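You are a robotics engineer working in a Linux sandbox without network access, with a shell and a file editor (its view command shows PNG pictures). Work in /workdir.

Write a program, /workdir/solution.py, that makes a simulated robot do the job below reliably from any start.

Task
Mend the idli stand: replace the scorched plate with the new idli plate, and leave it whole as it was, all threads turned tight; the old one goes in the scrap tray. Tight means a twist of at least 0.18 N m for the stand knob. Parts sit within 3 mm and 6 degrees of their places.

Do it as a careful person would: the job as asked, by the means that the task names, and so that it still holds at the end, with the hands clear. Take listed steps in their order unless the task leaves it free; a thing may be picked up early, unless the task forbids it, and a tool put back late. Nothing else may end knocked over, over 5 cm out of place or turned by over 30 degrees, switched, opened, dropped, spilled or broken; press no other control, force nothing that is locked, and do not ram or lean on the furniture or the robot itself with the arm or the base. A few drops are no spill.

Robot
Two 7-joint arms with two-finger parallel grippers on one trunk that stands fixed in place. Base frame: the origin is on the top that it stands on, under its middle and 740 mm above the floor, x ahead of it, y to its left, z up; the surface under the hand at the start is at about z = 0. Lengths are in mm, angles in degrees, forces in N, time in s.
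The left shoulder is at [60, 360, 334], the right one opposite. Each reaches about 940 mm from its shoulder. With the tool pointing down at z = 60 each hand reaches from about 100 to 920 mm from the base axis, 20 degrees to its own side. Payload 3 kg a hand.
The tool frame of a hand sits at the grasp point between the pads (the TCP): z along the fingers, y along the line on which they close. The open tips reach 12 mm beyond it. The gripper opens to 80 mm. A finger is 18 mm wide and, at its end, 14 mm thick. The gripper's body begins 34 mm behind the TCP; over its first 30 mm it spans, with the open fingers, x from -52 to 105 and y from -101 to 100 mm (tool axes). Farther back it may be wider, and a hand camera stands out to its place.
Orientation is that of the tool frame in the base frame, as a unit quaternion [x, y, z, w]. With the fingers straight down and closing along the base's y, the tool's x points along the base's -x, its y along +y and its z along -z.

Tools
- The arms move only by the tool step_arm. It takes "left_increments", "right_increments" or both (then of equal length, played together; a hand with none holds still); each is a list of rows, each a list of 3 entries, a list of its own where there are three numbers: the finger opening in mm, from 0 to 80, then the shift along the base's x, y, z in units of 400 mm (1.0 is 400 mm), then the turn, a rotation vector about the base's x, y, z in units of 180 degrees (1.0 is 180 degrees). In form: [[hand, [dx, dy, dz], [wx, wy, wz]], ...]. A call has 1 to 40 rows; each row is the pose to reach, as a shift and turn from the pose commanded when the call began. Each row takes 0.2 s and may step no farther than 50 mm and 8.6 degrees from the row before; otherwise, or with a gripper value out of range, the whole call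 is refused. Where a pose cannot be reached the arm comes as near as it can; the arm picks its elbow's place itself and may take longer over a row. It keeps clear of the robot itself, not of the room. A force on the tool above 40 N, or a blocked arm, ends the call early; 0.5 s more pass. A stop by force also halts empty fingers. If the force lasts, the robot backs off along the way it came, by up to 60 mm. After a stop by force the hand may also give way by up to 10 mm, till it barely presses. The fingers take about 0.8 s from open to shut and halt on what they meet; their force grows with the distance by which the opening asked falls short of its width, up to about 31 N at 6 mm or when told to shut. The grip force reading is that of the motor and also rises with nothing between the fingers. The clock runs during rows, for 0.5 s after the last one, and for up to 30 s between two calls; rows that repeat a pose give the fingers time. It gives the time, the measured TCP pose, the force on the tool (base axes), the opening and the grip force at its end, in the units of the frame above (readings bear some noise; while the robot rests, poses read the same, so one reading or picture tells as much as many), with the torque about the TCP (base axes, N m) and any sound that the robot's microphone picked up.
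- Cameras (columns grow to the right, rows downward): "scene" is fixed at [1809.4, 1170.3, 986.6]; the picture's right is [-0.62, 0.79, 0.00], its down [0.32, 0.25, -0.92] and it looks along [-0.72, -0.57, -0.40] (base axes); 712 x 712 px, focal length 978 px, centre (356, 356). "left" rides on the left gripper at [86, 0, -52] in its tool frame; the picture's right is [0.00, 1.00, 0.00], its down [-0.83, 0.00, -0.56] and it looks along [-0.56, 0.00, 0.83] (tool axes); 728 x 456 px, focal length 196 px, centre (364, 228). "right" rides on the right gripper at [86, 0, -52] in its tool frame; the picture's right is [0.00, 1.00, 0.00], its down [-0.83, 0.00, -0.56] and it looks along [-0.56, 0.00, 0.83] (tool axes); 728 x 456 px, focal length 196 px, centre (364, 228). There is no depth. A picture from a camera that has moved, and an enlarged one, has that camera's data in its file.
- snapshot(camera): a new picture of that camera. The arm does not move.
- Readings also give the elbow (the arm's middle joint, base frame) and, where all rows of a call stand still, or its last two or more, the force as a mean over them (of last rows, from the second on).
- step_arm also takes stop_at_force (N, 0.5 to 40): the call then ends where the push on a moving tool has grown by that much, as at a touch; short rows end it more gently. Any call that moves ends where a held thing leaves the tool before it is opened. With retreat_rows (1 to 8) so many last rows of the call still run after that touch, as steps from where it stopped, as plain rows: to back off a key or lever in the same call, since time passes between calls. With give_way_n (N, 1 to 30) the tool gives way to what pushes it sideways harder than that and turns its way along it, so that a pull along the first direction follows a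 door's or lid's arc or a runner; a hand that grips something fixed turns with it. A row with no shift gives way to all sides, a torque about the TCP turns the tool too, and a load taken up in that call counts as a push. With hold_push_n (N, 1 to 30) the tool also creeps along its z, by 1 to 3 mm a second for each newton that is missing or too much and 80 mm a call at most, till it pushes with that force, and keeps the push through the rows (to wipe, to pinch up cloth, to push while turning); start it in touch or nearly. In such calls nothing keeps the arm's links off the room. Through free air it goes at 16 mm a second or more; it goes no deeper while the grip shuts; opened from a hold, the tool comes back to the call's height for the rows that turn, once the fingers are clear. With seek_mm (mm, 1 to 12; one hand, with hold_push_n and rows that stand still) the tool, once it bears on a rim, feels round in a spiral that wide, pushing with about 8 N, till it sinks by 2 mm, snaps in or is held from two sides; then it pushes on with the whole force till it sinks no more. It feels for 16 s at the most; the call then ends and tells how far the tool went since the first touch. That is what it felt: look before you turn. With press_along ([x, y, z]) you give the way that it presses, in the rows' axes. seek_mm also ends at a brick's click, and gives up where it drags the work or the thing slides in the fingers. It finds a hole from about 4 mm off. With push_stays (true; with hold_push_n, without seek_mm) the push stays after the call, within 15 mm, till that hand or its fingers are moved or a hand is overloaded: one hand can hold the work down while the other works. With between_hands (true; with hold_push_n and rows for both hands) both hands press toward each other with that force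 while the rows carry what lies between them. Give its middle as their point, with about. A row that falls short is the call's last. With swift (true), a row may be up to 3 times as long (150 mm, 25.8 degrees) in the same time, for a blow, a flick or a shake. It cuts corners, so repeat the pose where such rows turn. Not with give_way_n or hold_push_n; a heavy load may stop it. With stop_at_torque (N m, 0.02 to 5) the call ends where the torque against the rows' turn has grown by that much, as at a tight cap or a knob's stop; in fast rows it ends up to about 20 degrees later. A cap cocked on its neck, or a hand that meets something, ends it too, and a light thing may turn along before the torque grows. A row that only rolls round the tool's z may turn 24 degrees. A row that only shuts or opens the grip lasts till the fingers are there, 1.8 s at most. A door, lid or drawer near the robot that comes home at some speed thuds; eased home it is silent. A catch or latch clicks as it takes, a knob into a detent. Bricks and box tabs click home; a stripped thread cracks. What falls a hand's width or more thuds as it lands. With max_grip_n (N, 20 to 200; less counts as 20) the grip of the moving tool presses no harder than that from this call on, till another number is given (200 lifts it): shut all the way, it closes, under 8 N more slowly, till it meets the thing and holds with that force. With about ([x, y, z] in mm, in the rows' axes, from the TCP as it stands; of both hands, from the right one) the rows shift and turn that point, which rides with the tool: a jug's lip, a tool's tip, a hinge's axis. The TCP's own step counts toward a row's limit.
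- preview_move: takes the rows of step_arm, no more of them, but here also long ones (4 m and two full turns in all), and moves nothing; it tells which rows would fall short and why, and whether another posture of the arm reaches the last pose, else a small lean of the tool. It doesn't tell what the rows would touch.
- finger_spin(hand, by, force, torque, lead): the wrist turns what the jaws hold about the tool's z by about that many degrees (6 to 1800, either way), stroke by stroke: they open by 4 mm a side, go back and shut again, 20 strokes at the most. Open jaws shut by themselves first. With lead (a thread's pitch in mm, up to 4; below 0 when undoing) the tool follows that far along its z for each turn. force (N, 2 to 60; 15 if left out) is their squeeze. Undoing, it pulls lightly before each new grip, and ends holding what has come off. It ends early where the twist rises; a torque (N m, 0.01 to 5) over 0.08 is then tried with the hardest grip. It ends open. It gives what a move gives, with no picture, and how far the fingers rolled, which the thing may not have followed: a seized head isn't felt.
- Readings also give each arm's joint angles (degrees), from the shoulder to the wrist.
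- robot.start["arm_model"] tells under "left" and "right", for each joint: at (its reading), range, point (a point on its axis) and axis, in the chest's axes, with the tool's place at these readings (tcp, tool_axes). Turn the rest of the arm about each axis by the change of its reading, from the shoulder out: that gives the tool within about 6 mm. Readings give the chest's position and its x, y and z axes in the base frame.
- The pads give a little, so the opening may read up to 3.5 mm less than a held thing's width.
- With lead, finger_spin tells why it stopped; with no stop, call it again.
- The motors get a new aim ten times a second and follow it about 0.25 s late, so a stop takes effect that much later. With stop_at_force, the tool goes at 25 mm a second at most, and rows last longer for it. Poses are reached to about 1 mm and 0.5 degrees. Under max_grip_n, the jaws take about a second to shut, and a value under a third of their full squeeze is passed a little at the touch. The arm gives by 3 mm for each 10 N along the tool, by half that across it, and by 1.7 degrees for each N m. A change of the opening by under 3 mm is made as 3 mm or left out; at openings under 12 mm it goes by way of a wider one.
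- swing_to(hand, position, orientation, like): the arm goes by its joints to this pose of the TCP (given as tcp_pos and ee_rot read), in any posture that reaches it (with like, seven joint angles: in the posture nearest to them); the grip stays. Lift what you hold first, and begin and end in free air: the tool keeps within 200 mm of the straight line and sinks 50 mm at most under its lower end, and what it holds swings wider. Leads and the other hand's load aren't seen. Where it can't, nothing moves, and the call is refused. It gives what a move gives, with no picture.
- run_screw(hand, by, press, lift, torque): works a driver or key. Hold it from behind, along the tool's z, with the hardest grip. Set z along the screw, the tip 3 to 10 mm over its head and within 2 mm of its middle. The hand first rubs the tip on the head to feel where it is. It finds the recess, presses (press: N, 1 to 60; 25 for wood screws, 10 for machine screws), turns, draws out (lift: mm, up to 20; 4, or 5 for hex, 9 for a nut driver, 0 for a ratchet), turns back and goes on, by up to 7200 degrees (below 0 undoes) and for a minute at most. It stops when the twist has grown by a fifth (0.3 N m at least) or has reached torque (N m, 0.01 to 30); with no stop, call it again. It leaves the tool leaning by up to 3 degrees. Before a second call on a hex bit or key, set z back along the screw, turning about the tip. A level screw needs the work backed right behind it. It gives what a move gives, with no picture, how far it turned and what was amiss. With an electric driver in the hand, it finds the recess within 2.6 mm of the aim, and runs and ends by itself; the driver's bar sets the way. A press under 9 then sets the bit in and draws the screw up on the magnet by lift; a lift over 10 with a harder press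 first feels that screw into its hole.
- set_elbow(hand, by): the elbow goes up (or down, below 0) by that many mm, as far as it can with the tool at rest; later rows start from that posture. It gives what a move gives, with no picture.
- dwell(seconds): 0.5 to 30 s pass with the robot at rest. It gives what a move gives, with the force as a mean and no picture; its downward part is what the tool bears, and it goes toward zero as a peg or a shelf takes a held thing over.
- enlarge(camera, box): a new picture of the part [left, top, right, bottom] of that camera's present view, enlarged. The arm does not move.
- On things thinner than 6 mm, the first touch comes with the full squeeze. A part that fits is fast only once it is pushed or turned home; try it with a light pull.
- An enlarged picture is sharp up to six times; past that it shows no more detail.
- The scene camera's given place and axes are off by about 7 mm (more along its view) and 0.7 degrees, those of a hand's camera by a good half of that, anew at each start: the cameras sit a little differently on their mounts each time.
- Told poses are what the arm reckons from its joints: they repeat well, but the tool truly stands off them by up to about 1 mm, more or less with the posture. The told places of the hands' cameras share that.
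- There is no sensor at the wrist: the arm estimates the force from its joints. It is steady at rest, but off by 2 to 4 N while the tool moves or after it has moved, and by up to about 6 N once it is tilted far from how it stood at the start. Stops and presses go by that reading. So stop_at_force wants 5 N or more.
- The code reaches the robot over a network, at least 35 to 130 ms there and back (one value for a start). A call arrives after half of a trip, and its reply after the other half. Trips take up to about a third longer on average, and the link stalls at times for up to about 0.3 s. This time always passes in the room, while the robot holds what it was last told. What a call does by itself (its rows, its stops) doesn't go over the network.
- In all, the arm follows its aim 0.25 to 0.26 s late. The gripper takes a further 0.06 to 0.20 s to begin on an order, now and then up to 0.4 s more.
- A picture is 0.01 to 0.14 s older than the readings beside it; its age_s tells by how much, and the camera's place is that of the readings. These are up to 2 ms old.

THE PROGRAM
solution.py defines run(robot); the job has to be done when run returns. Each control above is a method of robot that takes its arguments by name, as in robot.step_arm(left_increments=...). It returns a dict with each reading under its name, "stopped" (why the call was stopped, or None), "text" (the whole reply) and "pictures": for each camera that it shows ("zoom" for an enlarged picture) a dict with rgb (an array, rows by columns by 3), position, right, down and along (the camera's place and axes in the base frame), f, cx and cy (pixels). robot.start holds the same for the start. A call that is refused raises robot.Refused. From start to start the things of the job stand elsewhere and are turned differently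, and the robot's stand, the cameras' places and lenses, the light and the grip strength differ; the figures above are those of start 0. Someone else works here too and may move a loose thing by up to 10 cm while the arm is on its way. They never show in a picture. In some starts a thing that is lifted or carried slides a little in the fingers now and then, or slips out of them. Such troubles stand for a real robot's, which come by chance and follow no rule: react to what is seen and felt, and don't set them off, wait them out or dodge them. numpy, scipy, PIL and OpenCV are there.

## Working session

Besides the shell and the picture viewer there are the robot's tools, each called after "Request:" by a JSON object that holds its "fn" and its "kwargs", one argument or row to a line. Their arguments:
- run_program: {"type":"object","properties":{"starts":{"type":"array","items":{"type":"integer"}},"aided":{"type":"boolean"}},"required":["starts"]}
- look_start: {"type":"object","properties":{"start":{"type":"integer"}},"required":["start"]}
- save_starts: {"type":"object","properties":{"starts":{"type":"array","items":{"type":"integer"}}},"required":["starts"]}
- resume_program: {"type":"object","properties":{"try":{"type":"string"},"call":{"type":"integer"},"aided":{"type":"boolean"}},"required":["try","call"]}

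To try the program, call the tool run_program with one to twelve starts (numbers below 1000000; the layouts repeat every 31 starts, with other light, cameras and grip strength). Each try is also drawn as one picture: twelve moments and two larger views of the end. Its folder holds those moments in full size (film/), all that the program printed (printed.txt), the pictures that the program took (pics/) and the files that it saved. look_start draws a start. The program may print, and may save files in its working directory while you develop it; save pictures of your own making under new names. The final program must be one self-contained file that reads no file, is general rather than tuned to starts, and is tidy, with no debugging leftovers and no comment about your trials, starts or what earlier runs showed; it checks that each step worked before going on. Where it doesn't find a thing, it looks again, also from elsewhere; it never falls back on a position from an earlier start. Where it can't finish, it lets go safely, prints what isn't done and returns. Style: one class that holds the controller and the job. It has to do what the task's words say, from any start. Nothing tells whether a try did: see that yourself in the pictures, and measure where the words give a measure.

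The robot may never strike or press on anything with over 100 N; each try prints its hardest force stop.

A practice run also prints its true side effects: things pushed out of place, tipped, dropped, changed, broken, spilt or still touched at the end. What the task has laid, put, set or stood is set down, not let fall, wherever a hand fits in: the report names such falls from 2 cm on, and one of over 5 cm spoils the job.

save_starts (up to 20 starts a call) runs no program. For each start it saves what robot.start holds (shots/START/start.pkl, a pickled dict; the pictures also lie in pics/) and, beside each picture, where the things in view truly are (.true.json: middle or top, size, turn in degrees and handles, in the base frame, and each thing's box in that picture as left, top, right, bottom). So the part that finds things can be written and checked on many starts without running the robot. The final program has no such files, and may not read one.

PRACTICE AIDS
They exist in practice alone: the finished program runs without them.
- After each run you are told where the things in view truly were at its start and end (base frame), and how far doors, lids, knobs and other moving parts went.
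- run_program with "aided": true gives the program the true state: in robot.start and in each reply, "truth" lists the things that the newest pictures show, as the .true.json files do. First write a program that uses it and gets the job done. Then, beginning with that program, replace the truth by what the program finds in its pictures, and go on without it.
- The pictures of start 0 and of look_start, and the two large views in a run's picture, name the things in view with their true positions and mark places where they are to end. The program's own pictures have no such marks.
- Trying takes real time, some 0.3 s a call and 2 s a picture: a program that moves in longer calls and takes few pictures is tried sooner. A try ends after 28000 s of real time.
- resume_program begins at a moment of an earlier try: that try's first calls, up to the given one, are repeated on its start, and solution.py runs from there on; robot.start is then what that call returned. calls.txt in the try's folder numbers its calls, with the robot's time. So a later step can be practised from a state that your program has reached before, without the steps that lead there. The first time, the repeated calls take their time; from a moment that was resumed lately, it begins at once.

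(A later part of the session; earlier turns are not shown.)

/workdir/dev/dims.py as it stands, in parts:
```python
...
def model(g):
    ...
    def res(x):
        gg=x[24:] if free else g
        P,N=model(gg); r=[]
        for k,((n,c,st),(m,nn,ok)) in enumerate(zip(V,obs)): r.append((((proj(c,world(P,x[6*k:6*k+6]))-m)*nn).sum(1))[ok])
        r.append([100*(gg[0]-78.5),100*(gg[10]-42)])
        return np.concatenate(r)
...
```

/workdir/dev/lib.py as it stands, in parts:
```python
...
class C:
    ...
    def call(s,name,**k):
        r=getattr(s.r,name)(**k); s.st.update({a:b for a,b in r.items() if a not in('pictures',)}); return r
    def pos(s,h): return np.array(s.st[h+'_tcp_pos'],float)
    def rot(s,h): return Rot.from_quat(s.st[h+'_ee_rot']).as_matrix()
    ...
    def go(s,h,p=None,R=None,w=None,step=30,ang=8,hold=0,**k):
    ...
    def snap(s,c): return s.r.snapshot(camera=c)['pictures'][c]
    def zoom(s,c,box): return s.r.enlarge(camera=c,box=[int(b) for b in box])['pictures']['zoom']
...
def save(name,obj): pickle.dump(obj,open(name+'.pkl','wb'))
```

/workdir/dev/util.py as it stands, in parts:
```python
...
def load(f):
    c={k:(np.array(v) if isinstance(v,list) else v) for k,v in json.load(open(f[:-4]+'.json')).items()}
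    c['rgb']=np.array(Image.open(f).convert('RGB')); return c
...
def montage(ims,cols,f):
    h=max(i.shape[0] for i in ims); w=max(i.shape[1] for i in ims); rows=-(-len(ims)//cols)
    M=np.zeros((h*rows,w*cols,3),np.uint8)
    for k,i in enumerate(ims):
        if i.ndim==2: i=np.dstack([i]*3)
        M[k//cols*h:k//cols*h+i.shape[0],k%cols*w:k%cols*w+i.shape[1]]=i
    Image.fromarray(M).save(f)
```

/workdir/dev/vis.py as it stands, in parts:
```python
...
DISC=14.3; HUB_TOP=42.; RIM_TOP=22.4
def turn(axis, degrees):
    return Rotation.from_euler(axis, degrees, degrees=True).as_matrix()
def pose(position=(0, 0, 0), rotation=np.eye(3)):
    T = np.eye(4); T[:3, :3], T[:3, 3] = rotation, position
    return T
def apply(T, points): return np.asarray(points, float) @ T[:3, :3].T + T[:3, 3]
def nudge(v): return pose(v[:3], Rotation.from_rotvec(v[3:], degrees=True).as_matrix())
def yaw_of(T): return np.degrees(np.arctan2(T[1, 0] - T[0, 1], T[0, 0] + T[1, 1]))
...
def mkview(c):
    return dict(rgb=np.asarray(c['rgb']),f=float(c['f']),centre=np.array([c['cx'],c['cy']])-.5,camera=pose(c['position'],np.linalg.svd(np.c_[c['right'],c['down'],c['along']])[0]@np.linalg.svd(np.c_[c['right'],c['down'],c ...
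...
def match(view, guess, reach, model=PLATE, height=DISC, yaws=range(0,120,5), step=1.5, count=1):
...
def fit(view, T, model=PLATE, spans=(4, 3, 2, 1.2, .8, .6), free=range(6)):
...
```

```bash
cd /workdir; cat > dev/kin.py <<'E'
import sys; sys.path.insert(0,'dev')
from vis import *
DOWN=np.diag([-1.,1,-1])
HANDS={'left':1,'right':-1}
def tool(position,yaw,lean=0): return pose(position,turn('z',yaw)@turn('y',lean)@DOWN)
HAND_BALLS=np.array([(0,y,-62,32) for y in (-72,-36,0,36,72)]+[(93,0,-69,22),(55,0,-84,12),(-40,0,-66,22),(0,0,-115,46),(0,0,-160,48),(0,0,-215,50)],float)
class K:
    def __init__(s,start):
        s.model={h:{k:np.array(v,float) for k,v in start['arm_model'][h].items()} for h in HANDS}
        s.chest=pose(start['chest position'],np.array(start['chest axes']).T)
    def forward(s,hand,q):
        m=s.model[hand]; T=np.tile(s.chest,(len(q),1,1)); points=[];axes=[]
        for i in range(7):
            points.append(T[:,:3,:3]@m['point'][i]+T[:,:3,3]); axes.append(T[:,:3,:3]@m['axis'][i])
            step=np.tile(np.eye(4),(len(q),1,1))
            step[:,:3,:3]=Rotation.from_rotvec(np.outer(q[:,i]-m['at'][i],m['axis'][i]),degrees=True).as_matrix()
            step[:,:3,3]=m['point'][i]-step[:,:3,:3]@m['point'][i]
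            T=T@step
        return T@pose(m['tcp'],m['tool_axes'].T),np.stack(points,1),np.stack(axes,1)
    def solve(s,hand,q,goal,rounds):
        lo,hi=s.model[hand]['range'].T
        for _ in range(rounds):
            T,points,axes=s.forward(hand,q)
            miss=np.c_[(goal[...,:3,3]-T[:,:3,3])/300,Rotation.from_matrix(goal[...,:3,:3]@T[:,:3,:3].transpose(0,2,1)).as_rotvec()]
            J=np.dstack([np.cross(axes,T[:,None,:3,3]-points)/300,axes])
            dq=np.degrees(J@np.linalg.solve(J.transpose(0,2,1)@J+.003*np.eye(6),miss[...,None]))[...,0]
            q=np.clip(q+dq/np.maximum(1,abs(dq).max(1,keepdims=True)/30),lo,hi)
        return q,np.linalg.norm(miss,axis=1)*300
    def balls(s,hand,q):
        T,p,a=s.forward(hand,q)
        fore=p[:,3]+((p[:,4]-p[:,3])-a[:,4]*((p[:,4]-p[:,3])*a[:,4]).sum(1)[:,None])
        c=[(p[:,1]+p[:,2])/2,p[:,2],p[:,3]+45*a[:,3],p[:,3]-45*a[:,3],.7*fore+.3*p[:,4],.35*fore+.65*p[:,4],p[:,4]+55*a[:,5],p[:,4]-55*a[:,5]]
        r=[65,62,58,58,58,58,55,55]
        h=np.einsum('nij,kj->nki',T[:,:3,:3],HAND_BALLS[:,:3])+T[:,None,:3,3]
        return np.concatenate([np.stack(c,1),h],1),np.r_[r,HAND_BALLS[:,3]]
    def gap(s,c,a,b,r):
        a,b=np.array(a,float),np.array(b,float)
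        t=np.clip((c-a)@(b-a)/((b-a)@(b-a)),0,1)
        return np.linalg.norm(c-a-t[...,None]*(b-a),axis=-1)-r
    def room(s,hand,q):
        c,r=s.balls(hand,q); y=360*HANDS[hand]
        g=np.minimum.reduce([s.gap(c,(0,0,110),(-200,0,1000),22),s.gap(c,(-80,0,75),(30,0,75),58),s.gap(c,(60,-y,0),(60,-y,340),85)])
        own=s.gap(c,(60,y,0),(60,y,340),85); own[:,:5]=999
        lo,hi=s.model[hand]['range'].T
        return (np.minimum(g,own)-r).min(1),np.minimum(q-lo,hi-q).min(1)
if __name__=='__main__':
    import pickle,time
    L=pickle.load(open('dev/layouts.pkl','rb')); k=K(pickle.load(open('shots/30/start.pkl','rb')))
    np.set_printoptions(precision=0,suppress=True,linewidth=200)
    yaws=np.arange(-180,180,15)
    def best(hand,p,lean,up):
        sg=HANDS[hand]; G=np.array([tool(p,y,lean) for y in yaws]); Q=[];GG=[];I=[]
        for i,(y,T) in enumerate(zip(yaws,G)):
            w=apply(T,[0,0,-210]); az=np.degrees(np.arctan2(w[1]-360*sg,w[0]-60))
            for sw in(-60,-30,0,30,60):
                Q.append([-sg*(az+sw),10,sg*sw*.8,115,0,60,(sg*(y-az)+225)%360-225]); GG.append(T); I.append(i)
        GG=np.array(GG); q,e=k.solve(hand,np.array(Q,float),GG,25); g,m=k.room(hand,q); sc=np.where(e<1,np.minimum(g,3*m),-99)
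        for dz in np.linspace(0,up,4)[1:]:
            G2=GG.copy(); G2[:,2,3]+=dz; q,e=k.solve(hand,q,G2,4); g,m=k.room(hand,q); sc=np.minimum(sc,np.where(e<2,np.minimum(g,3*m),-99))
        return sc.reshape(len(yaws),-1).max(1)
    def txt(sc): return ''.join('#' if v>45 else '+' if v>25 else '-' if v>10 else '.' for v in sc)
    for s,l in enumerate(L):
        print('%2d'%s,'knob',*[txt(best(h,[*l['stand'],171],0,50)) for h in HANDS],'stand',*[txt(best(h,[*l['stand'],65],42,155)) for h in HANDS],'new',*[txt(best(h,[*l['new'][:2],40],42,180)) for h in HANDS])
E
time python dev/kin.py
```

```text
 0 knob ################+.+##### +++++-++++++++++++++++++ stand ##################.-.-## -+...-+###############+- new #+....+##########....### .........-++########++..
 1 knob ........................ #######-.############### stand ...-++#######++-........ ####....##########+-...- new ..-+#############+-.+... ###-.-.#################
 2 knob ################+-###### ........................ stand #--+++############.--### .......-+##########++-.. new ...........######.+-.... ........--++++++--......
 3 knob ++++++++++++++++++++++++ #######-+############### stand +..++############++.-... ###+-+.#######.....##### new .........--------....... ........+###............
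 4 knob .-+#++#+-....--....--... ........................ stand ...........-+###+...++-. .............--++++--... new ++###############+...+++ ++++...+###############+
 5 knob ........................ #######..+############## stand ..-+##########+-........ ####...############+..+# new ....-++#########++-..... -+##++-######.........-.
 6 knob ........................ +---+#--.-+++---+######+ stand ....-++++++--........... .-++....#####+-......... new ........--+++++++--..... ....---.###.............
 7 knob ........................ ######+..-############## stand ..++#########++-........ ####....###########-.-+# new .....-+++###+++-........ .+++-.-.#########+......
 8 knob ++++++++++++++++++++++++ ######+.+############### stand .-+##############+-....+ ###-.-.################# new ........--+-----........ ......-.######..........
 9 knob ........................ #######-..############## stand ..--+++++++++-.......... -++-....++#####++-.....+ new .....-+##########++-.... -+####+.###.............
10 knob #################.+##### ######-..############### stand #################++...#+ ###+...################# new .+-++##############+--.. ####+#.#####.........###
11 knob ------------------------ #######.+############### stand ..-+############+-...... ###-...################# new ....-+############++-... ######-####...........-+
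12 knob #################+..#### ######..################ stand ####################...# ###...################## new .--.-++##########++-.... ++####-#####...........+
13 knob ++++++++++++++++++-+++++ ######-.-############### stand -+###############+-+..-- ###....################# new ....-+##########++-..... +##+++.#######......--+-
14 knob ------------------------ #######.+############### stand ..-+############++...... ###-...################# new ........--++----........ ......-.######..........
15 knob ++++++++++++++++++++++++ ######+.+############### stand .-++#############+-..... ###....################# new +-++###############+-... ###+-+.#######.....#####
16 knob ##################-##### ######-.-############### stand ++###############++...-+ ###....################# new ....--++++++++-......... .--+....#######++-......
17 knob ++++++++++++++++++++++++ #######-+############### stand -..-+#############+-.... ####++.######........+## new ..--.-+############+-.-. -#####+.##..............
18 knob ########+++##++-.+##+++# ........................ stand -......-++#######....++- ..........-++++#+++--... new .............####.+---.. .......--+++++++--......
19 knob ........................ #######-..############## stand ..-++++++##++-.......... +#++....+#######++.....+ new .........-++++++--...... ........+##.............
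20 knob ++++++++++++++++++++++++ ######+.-############### stand .-+#############++.....- ###....################# new ......-++++++--......... ......-.#######+-.......
21 knob ------------------------ #######-+############### stand ....-+###########+-..... +###+#-######.........-+ new ........-++######++-.... ....+##.##..............
22 knob ++++++++++++++++++++++++ ........................ stand ..-.-++############+-... +#####+###.............. new .........-++++++++--.... .....--.+#..............
23 knob ++++++++++++++++++++++++ #######.+############### stand ..-+#############+-..... ###-.-.################# new ......--++####+++-...... ...+++#.#####...........
24 knob ++++++++++++++++++++++++ #######.+############### stand -.-+#############+-..... ###+--.################# new .......-++######++-..... ...-++#.###.............
25 knob ++++++++++++++++++++++++ ######+.+############### stand +-++#############+--.... ###....################# new ........-++++++--....... ......-.#####...........
26 knob ........................ ++++##+-..+#++++######## stand ...--+++++++--.......... -+++....+#####+---.....- new ....-++#########++-..... -+##++-######.........-.
27 knob ........................ #######+.+############## stand ...--++#####++-......... +++#....########++-..... new .......-++#######++-.... ...+###.###.............
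28 knob ------------------------ #######--############### stand ...-+##########++-...... ####...#############++-+ new ......--+++++++--....... ..---++.######..........
29 knob ........................ ###+++#+.+-+###+++###### stand .....-++++++++--........ .+-+-.-.########++...... new ..........-------....... .........+##............
30 knob ........................ ..-+-.....-...-+++++++-. stand ......-+-.-............. ..........--............ new .......-------.......... .....--.######+-........
real	0m9.512s
user	0m8.657s
sys	0m0.050s
```

```bash
cd /workdir; cat > /tmp/m.py <<'E'
import sys; sys.path.insert(0,'dev')
from util import *; import pickle
V=pickle.load(open('runs/011_start3/views.pkl','rb'))
ims=[c['rgb'] for n,c,st in V if n!='plate']
print(V[0][1]['position'],V[0][1]['right'],V[0][1]['f'],V[0][1].keys())
ims+=[load('runs/009_start3/pics/%s_left.png'%n)['rgb'] for n in('100','107','091')]
montage(ims,2,'pics/m.png')
E
python /tmp/m.py
```

```text
[420.3 579.2 219.7] [-1.     -0.0017  0.0032] 479.8 dict_keys(['position', 'right', 'down', 'along', 'f', 'cx', 'cy', 'age_s', 'rgb'])
```

View /workdir/pics/m.png

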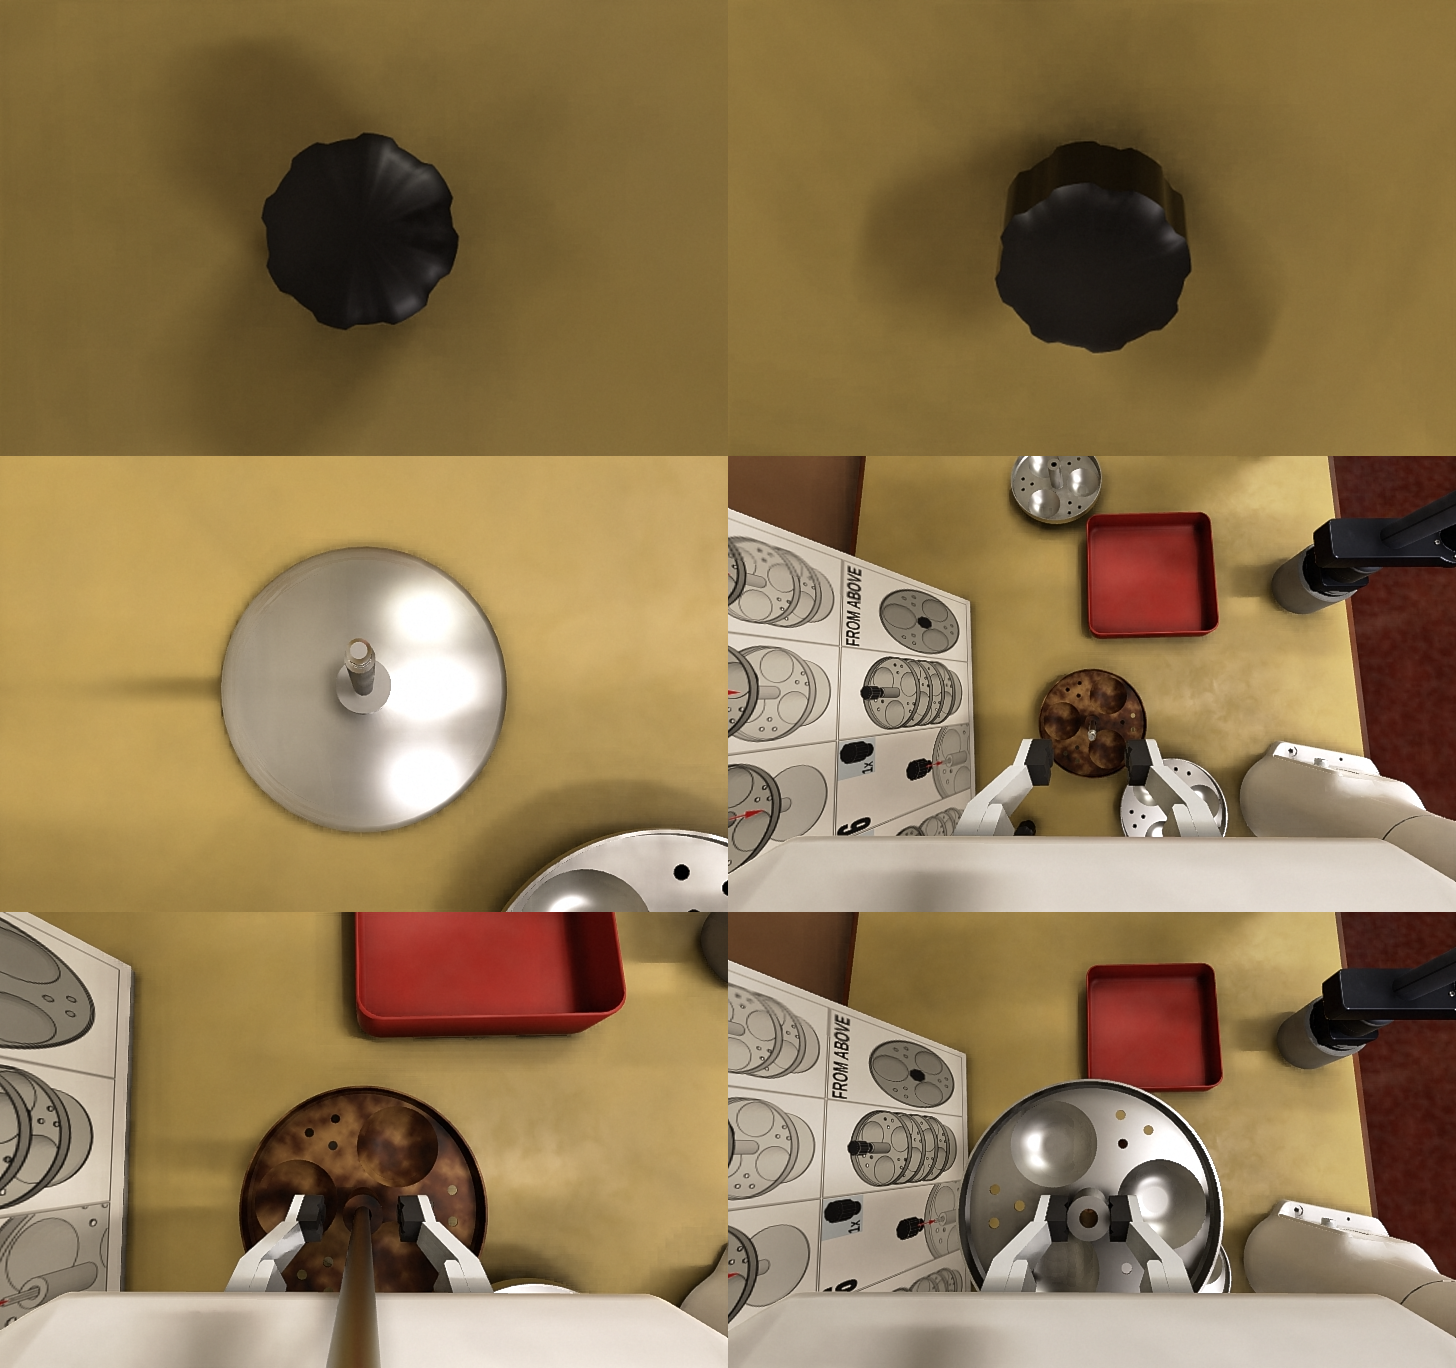

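```bash
cd /workdir; cat > dev/e9.py <<'E'
def run(robot):
    c=C(robot); log=open('log.txt','w'); k=K(robot.start); V=[]
    def P(*a): print(*a,file=log,flush=True)
    def posture(hand,T):
        sg=HANDS[hand]; w=apply(T,[0,0,-210]); az=np.degrees(np.arctan2(w[1]-360*sg,w[0]-60)); y=yaw_of(T@pose(rotation=DOWN))
        Q=np.array([[-sg*(az+sw),10,sg*sw*.8,115,0,60,(sg*(y-az)+225)%360-225] for sw in(0,-30,30)],float)
        q,e=k.solve(hand,Q,T,25); g,m=k.room(hand,q); sc=np.where(e<1,np.minimum(np.minimum(g,3*m),45),-99); i=sc.argmax(); return q[i],sc[i]
    def sw(h,T):
        q,sc=posture(h,T)
        r=c.call('swing_to',hand=h,position=list(T[:3,3]),orientation=list(Rot.from_matrix(T[:3,:3]).as_quat()),like=list(q)); P('SWING',h,T[:3,3],r['time_s'],q.round(),r[h+'_joint angles'],r['stopped'])
    T=robot.snapshot(camera='scene')['truth']+robot.start['truth']
    S=np.array([t['centre'] for t in T if 'knob' in t['name']][0][:2])
    for h in HANDS: sw(h,tool((340,690*HANDS[h],400),50*HANDS[h],10))
    c.snap('scene')
    for h in HANDS:
        az=np.degrees(np.arctan2(S[1]-360*HANDS[h],S[0]-60))
        for grp in [[(0,0,260,y,0) for y in(0,-70,70,-140*HANDS[h])],[(0,0,220,az-100*HANDS[h],42)],[(0,0,220,az-50*HANDS[h],42)],[(0,0,220,az-160*HANDS[h],42),(0,0,320,az-160*HANDS[h],42)],[(0,100,300,az,20),(0,-100,300,az,20)]]:
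            first=True
            for dx,dy,z,yaw,lean in grp:
                if lean==0: yaw=az+yaw
                G=tool((S[0]+dx,S[1]+dy,z),yaw,lean)
                if posture(h,G)[1]<15: P('skip',h,dx,dy,z,yaw,lean); continue
                if first or lean==0:
                    c.go(h,[*c.pos(h)[:2],380],step=45); sw(h,tool((*G[:2,3],380),yaw,lean)); first=False
                c.go(h,G[:3,3],G[:3,:3],step=45,hold=2)
                cam=pose(c.pos(h),c.rot(h))@pose((86,0,-52),np.array([[0,1,0],[-.83,0,-.56],[-.56,0,.83]]).T)
                l=apply(np.linalg.inv(cam),[*S,122]); f=robot.start['pictures'][h]['f']; u=np.array([364,228])+f*l[:2]/l[2]; r=f*100/l[2]*np.linalg.norm(l)/l[2]
                z_=c.zoom(h,[max(0,u[0]-r*1.6),max(0,u[1]-r),min(728,u[0]+r*1.6),min(456,u[1]+r)])
                V.append((h,(dx,dy,z,yaw,lean),z_,c.pos(h),c.rot(h)))
        c.go(h,[*c.pos(h)[:2],380],step=45); sw(h,tool((340,690*HANDS[h],400),50*HANDS[h],10))
    save('views',(S,V))
E
(cat dev/lib.py dev/vis.py; sed -n '3,/^if __name__/p' dev/kin.py | sed '$d'; cat dev/e9.py) > solution.py
```

```text
(no output)
```

Request:
{"fn": "run_program", "kwargs": {
  "starts": [3,10,0,13],
  "aided": true
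}}

```text
start 3: the program crashed; ended at 86 s after 58 calls; force stops 0; side effects: none; picture: runs/014_start3/film.png
truly, at the start (base frame, mm): idli stand foot middle [369.0, 232.0, 82.0], turned -36.0 degrees; idli plate middle [245.0, 368.0, 21.0], turned -78.0 degrees; idli plate middle [369.0, 232.0, 69.0], turned 24.0 degrees; idli plate middle [368.0, 232.0, 99.0], turned -36.0 degrees; idli plate middle [369.0, 232.0, 129.0], turned 24.0 degrees; stand knob middle [369.0, 232.0, 163.0], turned -36.0 degrees; scorched plate middle [369.0, 232.0, 39.0], turned -36.0 degrees; scrap top [270.0, -13.0, 4.0], turned -89.0 degrees; idli stand leaflet middle [660.0, 242.0, 133.0], turned -85.0 degrees; scrap tray middle [270.0, -13.0, 14.0], turned -89.0 degrees
truly, at the end (base frame, mm): idli stand foot middle [369.0, 232.0, 82.0], turned -36.0 degrees; idli plate middle [245.0, 368.0, 21.0], turned -78.0 degrees; idli plate middle [369.0, 232.0, 69.0], turned 24.0 degrees; idli plate middle [368.0, 232.0, 99.0], turned -36.0 degrees; idli plate middle [369.0, 232.0, 129.0], turned 24.0 degrees; stand knob middle [369.0, 232.0, 163.0], turned -36.0 degrees; scorched plate middle [369.0, 232.0, 39.0], turned -36.0 degrees; scrap top [270.0, -13.0, 4.0], turned -89.0 degrees; idli stand leaflet middle [660.0, 242.0, 133.0], turned -85.0 degrees
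Traceback (most recent call last):
  File "solution.py", line 214, in run
    c.go(h,[*c.pos(h)[:2],380],step=45); sw(h,tool((*G[:2,3],380),yaw,lean)); first=False
                                         ~~^^^^^^^^^^^^^^^^^^^^^^^^^^^^^^^^^
  File "solution.py", line 200, in sw
    r=c.call('swing_to',hand=h,position=list(T[:3,3]),orientation=list(Rot.from_matrix(T[:3,:3]).as_quat()),like=list(q)); P('SWING',h,T[:3,3],r['time_s'],q.round(),r[h+'_joint angles'],r['stopped'])
  File "solution.py", line 12, in call
    r=getattr(s.r,name)(**k); s.st.update({a:b for a,b in r.items() if a not in('pictures',)}); return r
Refused: it found no way there; nothing moved

start 10: the program ran to its end; ended at 116 s after 80 calls; force stops 0; side effects: none; picture: runs/014_start10/film.png
truly, at the start (base frame, mm): idli stand foot middle [270.0, 24.0, 82.0], turned -108.0 degrees; idli plate middle [414.0, 283.0, 21.0], turned -101.0 degrees; idli plate middle [270.0, 24.0, 69.0], turned -48.0 degrees; idli plate middle [271.0, 25.0, 99.0], turned -108.0 degrees; idli plate middle [271.0, 24.0, 129.0], turned -48.0 degrees; stand knob middle [270.0, 24.0, 163.0], turned -108.0 degrees; scorched plate middle [270.0, 24.0, 39.0], turned -108.0 degrees; scrap top [259.0, -218.0, 4.0], turned -103.0 degrees; idli stand leaflet middle [655.0, -40.0, 133.0], turned -84.0 degrees
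truly, at the end (base frame, mm): idli stand foot middle [270.0, 24.0, 82.0], turned -108.0 degrees; idli plate middle [414.0, 283.0, 21.0], turned -101.0 degrees; idli plate middle [270.0, 24.0, 69.0], turned -48.0 degrees; idli plate middle [271.0, 25.0, 99.0], turned -108.0 degrees; idli plate middle [271.0, 24.0, 129.0], turned -48.0 degrees; stand knob middle [270.0, 24.0, 163.0], turned -108.0 degrees; scorched plate middle [270.0, 24.0, 39.0], turned -108.0 degrees; scrap top [259.0, -218.0, 4.0], turned -103.0 degrees

start 0: the program ran to its end; ended at 114 s after 78 calls; force stops 0; side effects: none; picture: runs/014_start0/film.png
truly, at the start (base frame, mm): idli stand foot middle [372.0, -166.0, 82.0], turned 34.0 degrees; idli plate middle [221.0, -155.0, 21.0], turned 91.0 degrees; idli plate middle [372.0, -165.0, 69.0], turned 94.0 degrees; idli plate middle [371.0, -165.0, 99.0], turned 34.0 degrees; idli plate middle [371.0, -165.0, 129.0], turned 94.0 degrees; stand knob middle [372.0, -166.0, 163.0], turned 34.0 degrees; scorched plate middle [372.0, -166.0, 39.0], turned 34.0 degrees; scrap top [196.0, 125.0, 4.0], turned 11.0 degrees
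truly, at the end (base frame, mm): idli stand foot middle [372.0, -166.0, 82.0], turned 34.0 degrees; idli plate middle [221.0, -155.0, 21.0], turned 91.0 degrees; idli plate middle [372.0, -165.0, 69.0], turned 94.0 degrees; idli plate middle [371.0, -165.0, 99.0], turned 34.0 degrees; idli plate middle [371.0, -165.0, 129.0], turned 94.0 degrees; stand knob middle [372.0, -166.0, 163.0], turned 34.0 degrees; scorched plate middle [372.0, -166.0, 39.0], turned 34.0 degrees; scrap top [196.0, 125.0, 4.0], turned 11.0 degrees

start 13: the program ran to its end; ended at 120 s after 78 calls; force stops 0; side effects: none; picture: runs/014_start13/film.png
truly, at the start (base frame, mm): idli stand foot middle [321.0, 104.0, 82.0], turned -65.0 degrees; idli plate middle [345.0, 268.0, 21.0], turned 29.0 degrees; idli plate middle [321.0, 103.0, 69.0], turned 18.0 degrees; idli plate middle [322.0, 104.0, 99.0], turned -31.0 degrees; idli plate middle [321.0, 103.0, 129.0], turned 29.0 degrees; stand knob middle [321.0, 104.0, 163.0], turned -64.0 degrees; scorched plate middle [322.0, 103.0, 39.0], turned -32.0 degrees; scrap top [301.0, -154.0, 4.0], turned -102.0 degrees; idli stand leaflet middle [659.0, 3.0, 133.0], turned -98.0 degrees; scrap tray middle [301.0, -154.0, 14.0], turned -102.0 degrees
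truly, at the end (base frame, mm): idli stand foot middle [321.0, 104.0, 82.0], turned -65.0 degrees; idli plate middle [345.0, 268.0, 21.0], turned 29.0 degrees; idli plate middle [321.0, 103.0, 69.0], turned 18.0 degrees; idli plate middle [322.0, 104.0, 99.0], turned -31.0 degrees; idli plate middle [321.0, 103.0, 129.0], turned 29.0 degrees; stand knob middle [321.0, 104.0, 163.0], turned -64.0 degrees; scorched plate middle [322.0, 103.0, 39.0], turned -32.0 degrees; scrap top [301.0, -154.0, 4.0], turned -102.0 degrees
```

```bash
cd /workdir; cut -c1-200 runs/014_start3/log.txt | sed 's/  */ /g'; cat > /tmp/t.py <<'E'
import sys,time; sys.path.insert(0,'dev')
from vis import *; import pickle
np.set_printoptions(precision=2,suppress=True,linewidth=200)
for s in [10,0,13]:
    S,V=pickle.load(open(f'runs/014_start{s}/views.pkl','rb'))
    for hand in('left','right'):
        O=[]
        for h,tag,c,p,R in V:
            if h!=hand: continue
            v=mkview(c); sc,T=match(v,pose((*S,108)),20)[0]
            if O: T=min([T@pose(rotation=turn('z',a)) for a in(0,120,240)],key=lambda X:abs((yaw_of(X)-yaw_of(O[0][0]@O[0][1])+180)%360-180))
            T,q=fit(v,T); O.append((v['camera'],np.linalg.inv(v['camera'])@T,tag,sc,q))
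        def res(x):
            P=[C@nudge(x[:6])@M for C,M,*_ in O]; G=O[0][0]@O[0][1]@nudge(x[6:])
            return np.array([np.r_[apply(p,[0,0,DISC])-apply(G,[0,0,DISC]),Rotation.from_matrix(p[:3,:3]@G[:3,:3].T).as_rotvec(degrees=True)] for p in P]),G
        x=least_squares(lambda x:np.r_[(res(x)[0]/[.4,.4,.4,.15,.15,.1]).ravel(),x[:6]/[4,4,4,.5,.5,.5]],np.zeros(12)).x
        r,G=res(x); print(s,hand,'X',x[:6],'plate',G[:3,3],'tilt',G[:2,2]*57.3,'yaw %.1f'%yaw_of(G),S)
        for o,rr in zip(O,r): print('    ',np.round(o[2]).astype(int),'%.2f %.2f'%o[3:],rr)
E
python /tmp/t.py
```

```text
SWING left [340. 690. 400.] 2.0 [-50. -16. 0. 124. 0. 82. 0.] [-48.0, -16.1, -1.5, 124.3, -0.5, 81.9, 0.8] None
SWING right [ 340. -690. 400.] 5.4 [-50. -16. 0. 124. 0. 82. 0.] [-47.7, -16.1, -1.9, 124.3, -0.2, 81.9, 0.7] None
SWING left [369. 232. 380.] 9.2 [ 22. -41. -0. 149. -0. 72. -0.] [21.9, -40.7, 0.6, 148.7, 0.4, 72.1, -0.4] None
SWING left [369. 232. 380.] 14.6 [ 22. -41. -0. 149. -0. 72. -70.] [23.0, -40.8, -0.6, 148.8, -0.1, 72.1, -69.7] None
SWING left [369. 232. 380.] 21.7 [ 22. -41. -0. 149. -0. 72. 70.] [23.0, -40.9, -0.4, 148.9, -0.3, 71.9, 70.2] None
SWING left [369. 232. 380.] 30.6 [ 22. -41. -0. 149. -0. 72. -140.] [24.4, -40.9, -1.5, 148.8, -1.2, 72.0, -139.1] None
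SWING left [369. 232. 380.] 36.1 [ 47. -38. -2. 151. -42. 81. -65.] [45.3, -38.3, -0.6, 151.4, -41.9, 80.8, -65.4] None
SWING left [369. 232. 380.] 41.1 [ 40. -18. -2. 132. -23. 102. -32.] [38.0, -18.5, -0.5, 131.8, -23.0, 101.9, -32.3] None
skip left 0 0 220 -182.50126759772797 42
skip left 0 0 320 -182.50126759772797 42
SWING left [369. 332. 380.] 46.2 [ 9. -32. -0. 140. -5. 91. -13.] [8.5, -31.5, -0.2, 139.9, -4.7, 91.1, -13.3] None
SWING left [340. 690. 400.] 53.8 [-50. -16. 0. 124. 0. 82. 0.] [-47.5, -16.2, -2.0, 124.4, -0.5, 81.8, 0.7] None
SWING right [369. 232. 380.] 58.7 [62. 20. -0. 84. 0. 76. -0.] [63.1, 20.5, -0.7, 83.7, 0.2, 76.0, 0.1] None
SWING right [369. 232. 380.] 64.5 [62. 20. -0. 84. 0. 76. 70.] [63.1, 20.3, -0.8, 84.0, 0.1, 75.6, 70.1] None
SWING right [369. 232. 380.] 71.6 [ 62. 20. -0. 84. 0. 76. -70.] [61.4, 20.4, 1.2, 83.9, -0.3, 75.8, -69.9] None
SWING right [369. 232. 380.] 77.0 [ 62. 20. -0. 84. 0. 76. -140.] [59.9, 20.5, 3.1, 83.7, -1.1, 75.9, -139.6] None
SWING right [369. 232. 380.] 82.3 [ 79. 20. -7. 91. -42. 74. -77.] [78.0, 19.5, -5.8, 91.0, -42.0, 74.4, -76.5] None
10 left X [-1.12  3.36  2.69  0.4   0.01  0.17] plate [271.28  25.15 110.07] tilt [-0.28  0.32] yaw 101.7 [270.  24.]
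     [  0   0 260 -58   0] 0.42 0.79 [-0.06  0.01  0.36  0.6   0.28  0.11]
     [   0    0  260 -128    0] 0.50 0.74 [-0.03 -0.06  0.49  0.2  -0.2   0.15]
     [  0   0 260  12   0] 0.41 0.41 [ 0.94  0.28 -2.62 -0.44 -0.69 -0.31]
     [   0    0  260 -198    0] 0.48 0.71 [ 0.25 -0.35  0.62 -0.12  0.07  0.19]
     [   0    0  220 -158   42] 0.41 0.78 [-0.47 -0.22 -0.73  0.32 -0.11 -0.05]
     [   0    0  220 -108   42] 0.44 0.76 [-0.52 -0.06 -0.57  0.46 -0.04  0.02]
     [   0    0  220 -218   42] 0.42 0.79 [-0.06  0.16 -0.34 -0.13  0.29 -0.02]
     [   0    0  320 -218   42] 0.45 0.79 [ 0.31 -0.47  1.17  0.    0.53 -0.07]
     [  0 100 300 -58  20] 0.37 0.75 [-0.47  2.19  0.36  0.77  0.23  0.04]
     [   0 -100  300  -58   20] 0.41 0.53 [ 0.12 -1.5   1.25 -1.65 -0.35 -0.07]
10 right X [-0.02 -2.61  0.26 -0.1  -0.84  0.03] plate [271.15  24.59 109.59] tilt [-0.76  0.37] yaw 101.4 [270.  24.]
     [  0   0 260  61   0] 0.41 0.37 [ 0.31  1.31 -2.77  1.06 -0.26 -0.08]
     [  0   0 260  -9   0] 0.45 0.38 [ 1.3   0.17 -2.4  -0.64 -0.3  -0.44]
     [  0   0 260 131   0] 0.46 0.45 [-0.21 -0.89  1.14 -0.76 -0.34 -0.3 ]
     [  0   0 260 201   0] 0.51 0.43 [ 0.52 -0.29  0.85  1.18 -0.94  0.01]
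     [  0   0 220 161  42] 0.49 0.57 [-0.41  0.15 -0.05  0.57  0.5   0.22]
     [  0   0 220 111  42] 0.51 0.59 [-0.11  0.17 -0.05  0.34  0.55  0.27]
     [  0   0 220 221  42] 0.53 0.57 [-0.35 -0.16 -0.03  0.84  1.08  0.05]
     [  0   0 320 221  42] 0.55 0.37 [-0.81  1.07 -0.4  -2.37 -1.68  0.27]
     [  0 100 300  61  20] 0.50 0.59 [-0.89  1.38  2.62 -0.1   0.82 -0.08]
     [   0 -100  300   61   20] 0.45 0.55 [ 0.64 -2.91  1.1  -0.1   0.58  0.08]
0 left X [ 0.1   1.49  2.07 -0.09 -0.04 -0.25] plate [ 370.2  -165.57  110.06] tilt [ 0.36 -0.19] yaw 4.4 [ 372. -166.]
     [  0   0 260 -59   0] 0.52 0.84 [ 0.02  0.51  1.18  0.14 -0.07 -0.04]
     [   0    0  260 -129    0] 0.53 0.47 [-0.11 -1.   -1.89 -0.56  0.37 -0.37]
     [  0   0 260  11   0] 0.66 0.81 [-0.15 -0.24  0.86 -0.36 -0.04 -0.03]
     [   0    0  260 -199    0] 0.51 0.52 [-0.38  0.09 -2.   -0.14  0.33  0.23]
     [   0    0  220 -159   42] 0.50 0.84 [ 0.14  0.1  -0.06  0.16 -0.69  0.08]
     [   0    0  220 -109   42] 0.55 0.89 [-0.04 -0.45 -0.18  0.24 -0.35  0.05]
     [   0    0  220 -219   42] 0.55 0.54 [-0.03  0.49 -3.21  1.    1.03  0.05]
     [   0    0  320 -219   42] 0.59 0.90 [ 0.77 -0.05  1.69 -0.49 -0.61  0.04]
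     [  0 100 300 -59  20] 0.51 0.85 [ 0.15  2.1   1.45  0.06  0.08 -0.  ]
     [   0 -100  300  -59   20] 0.55 0.87 [-0.35 -1.56  2.16 -0.04 -0.05  0.  ]
0 right X [-1.82  0.46  8.2   0.17  0.03 -0.18] plate [ 372.15 -165.42  102.33] tilt [-0.95  0.85] yaw 4.9 [ 372. -166.]
     [  0   0 260  32   0] 0.37 0.29 [ 1.72 -2.27 -0.28  0.31 -1.52 -0.51]
     [  0   0 260 -38   0] 0.35 0.22 [ 1.04  1.59  0.77  0.54 -1.08  0.02]
     [  0   0 260 102   0] 0.36 0.33 [ 1.01 -0.89  2.41 -0.42 -0.41 -1.22]
     [  0   0 260 172   0] 0.36 0.24 [-0.67 -2.43  0.64 -0.14  0.21  1.01]
     [  0   0 220 132  42] 0.39 0.27 [-0.89 -0.62  0.65  0.96 -1.09 -0.27]
     [  0   0 220  82  42] 0.36 0.27 [ 1.04 -0.62  1.71  0.86  2.16  0.75]
     [  0   0 220 192  42] 0.36 0.24 [-1.51  3.14 -0.45 -0.43 -0.04  0.65]
     [  0 100 300  32  20] 0.35 0.24 [-0.51  1.03 -2.55 -3.06  0.53 -4.3 ]
     [   0 -100  300   32   20] 0.34 0.30 [-1.23  1.08 -2.89  1.44  1.02  3.86]
13 left X [-2.05 -0.93  3.63 -0.3   1.08 -0.76] plate [322.74 104.06 106.31] tilt [-0.75 -0.09] yaw 59.3 [321. 104.]
     [  0   0 260 -44   0] 0.33 0.21 [ 0.98  3.29  0.56  0.51  1.39 -1.61]
     [   0    0  260 -114    0] 0.36 0.33 [-3.7   0.64  0.33 -2.63 -2.16 -1.  ]
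     [  0   0 260  26   0] 0.35 0.27 [ 0.71 -3.57 -0.95  1.52 -0.55 -1.38]
     [   0    0  260 -184    0] 0.39 0.32 [-0.03 -0.42  3.48 -0.46  0.12  1.12]
     [   0    0  220 -144   42] 0.31 0.26 [ 1.21 -1.94 -0.97  1.82 -0.05  1.03]
     [  0   0 220 -94  42] 0.35 0.28 [-0.63  1.43 -1.79 -0.6  -1.76  1.5 ]
     [   0    0  220 -204   42] 0.35 0.26 [ 0.17 -0.58 -1.71 -0.65  1.74  0.73]
     [  0 100 300 -44  20] 0.28 0.36 [1.06 1.48 0.54 1.39 1.25 1.12]
     [   0 -100  300  -44   20] 0.32 0.20 [ 0.23 -0.34  0.5  -0.9  -0.02 -1.52]
13 right X [ 2.48 -2.19 -1.81 -0.47 -0.08 -0.08] plate [321.11 103.3  109.45] tilt [0.07 0.49] yaw 59.3 [321. 104.]
     [  0   0 260  61   0] 0.52 0.54 [-0.01  0.11  0.02  0.55 -0.03 -0.15]
     [  0   0 260  -9   0] 0.53 0.69 [ 0.03  0.03 -0.14  0.16 -0.02 -0.16]
     [  0   0 260 131   0] 0.53 0.45 [-0.06 -0.28 -0.39 -0.47 -0.91  0.17]
     [  0   0 260 201   0] 0.64 0.52 [-0.15 -0.09 -0.37  0.08  0.42  0.04]
     [  0   0 220 161  42] 0.51 0.65 [ 0.09 -0.26 -0.56  0.86 -0.18 -0.  ]
     [  0   0 220 111  42] 0.49 0.51 [-0.26  0.09 -1.29 -1.95  0.44 -0.03]
     [  0   0 220 221  42] 0.47 0.57 [ 0.17  0.3  -0.63 -0.35  0.04  0.16]
     [  0   0 320 221  42] 0.63 0.62 [-0.2   0.22  1.37  0.09  0.42 -0.01]
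     [  0 100 300  61  20] 0.57 0.65 [ 0.11  1.85  0.72  0.43 -0.32 -0.12]
     [   0 -100  300   61   20] 0.49 0.53 [ 0.29 -1.97  1.26  0.59  0.13  0.1 ]
```

```bash
cd /workdir; sed -i 's/gg\[0\]-78.5/gg[0]-80/; s/g0=np.array(.*/g0=np.array([80,22,46,28.5,13.8,45,62,9.7,3.28,11,42,4.65,78.5])/' dev/dims.py; python dev/dims.py | tail -5 | sed 's/np.float64//g'; cat > /tmp/t2.py <<'E'
import sys,time; sys.path.insert(0,'dev')
from vis import *; import pickle
from util import montage
ims=[]
for s,hand,i in [(0,'right',0),(0,'right',4),(13,'left',0),(13,'left',4)]:
    S,V=pickle.load(open(f'runs/014_start{s}/views.pkl','rb'))
    ims.append([c for h,tag,c,p,R in V if h==hand][i]['rgb'])
montage(ims,2,'pics/m.png')
E
python /tmp/t2.py
```

```text
{'Rout': (80.0), 'zrim': (22.0), 'rc': (46.0), 'Rcup': (28.51), 'zd': (13.8), 'r1': (44.98), 'r2': (61.98), 'a2': (9.75), 'Rh': (3.28), 'Rhub': (11.01), 'zhub': (42.0), 'Rb': (4.66), 'Rin': (78.47)}
[421.13 558.89  -7.76] [ 0.2  -0.06 58.7 ]
[420.24 559.65  -7.48] [ 0.11  0.17 58.72]
[423.47 560.08  -6.77] [ 3.000e-02 -2.500e-01  5.874e+01]
[420.99 555.43  -6.34] [ 0.17 -0.13 58.62]
```

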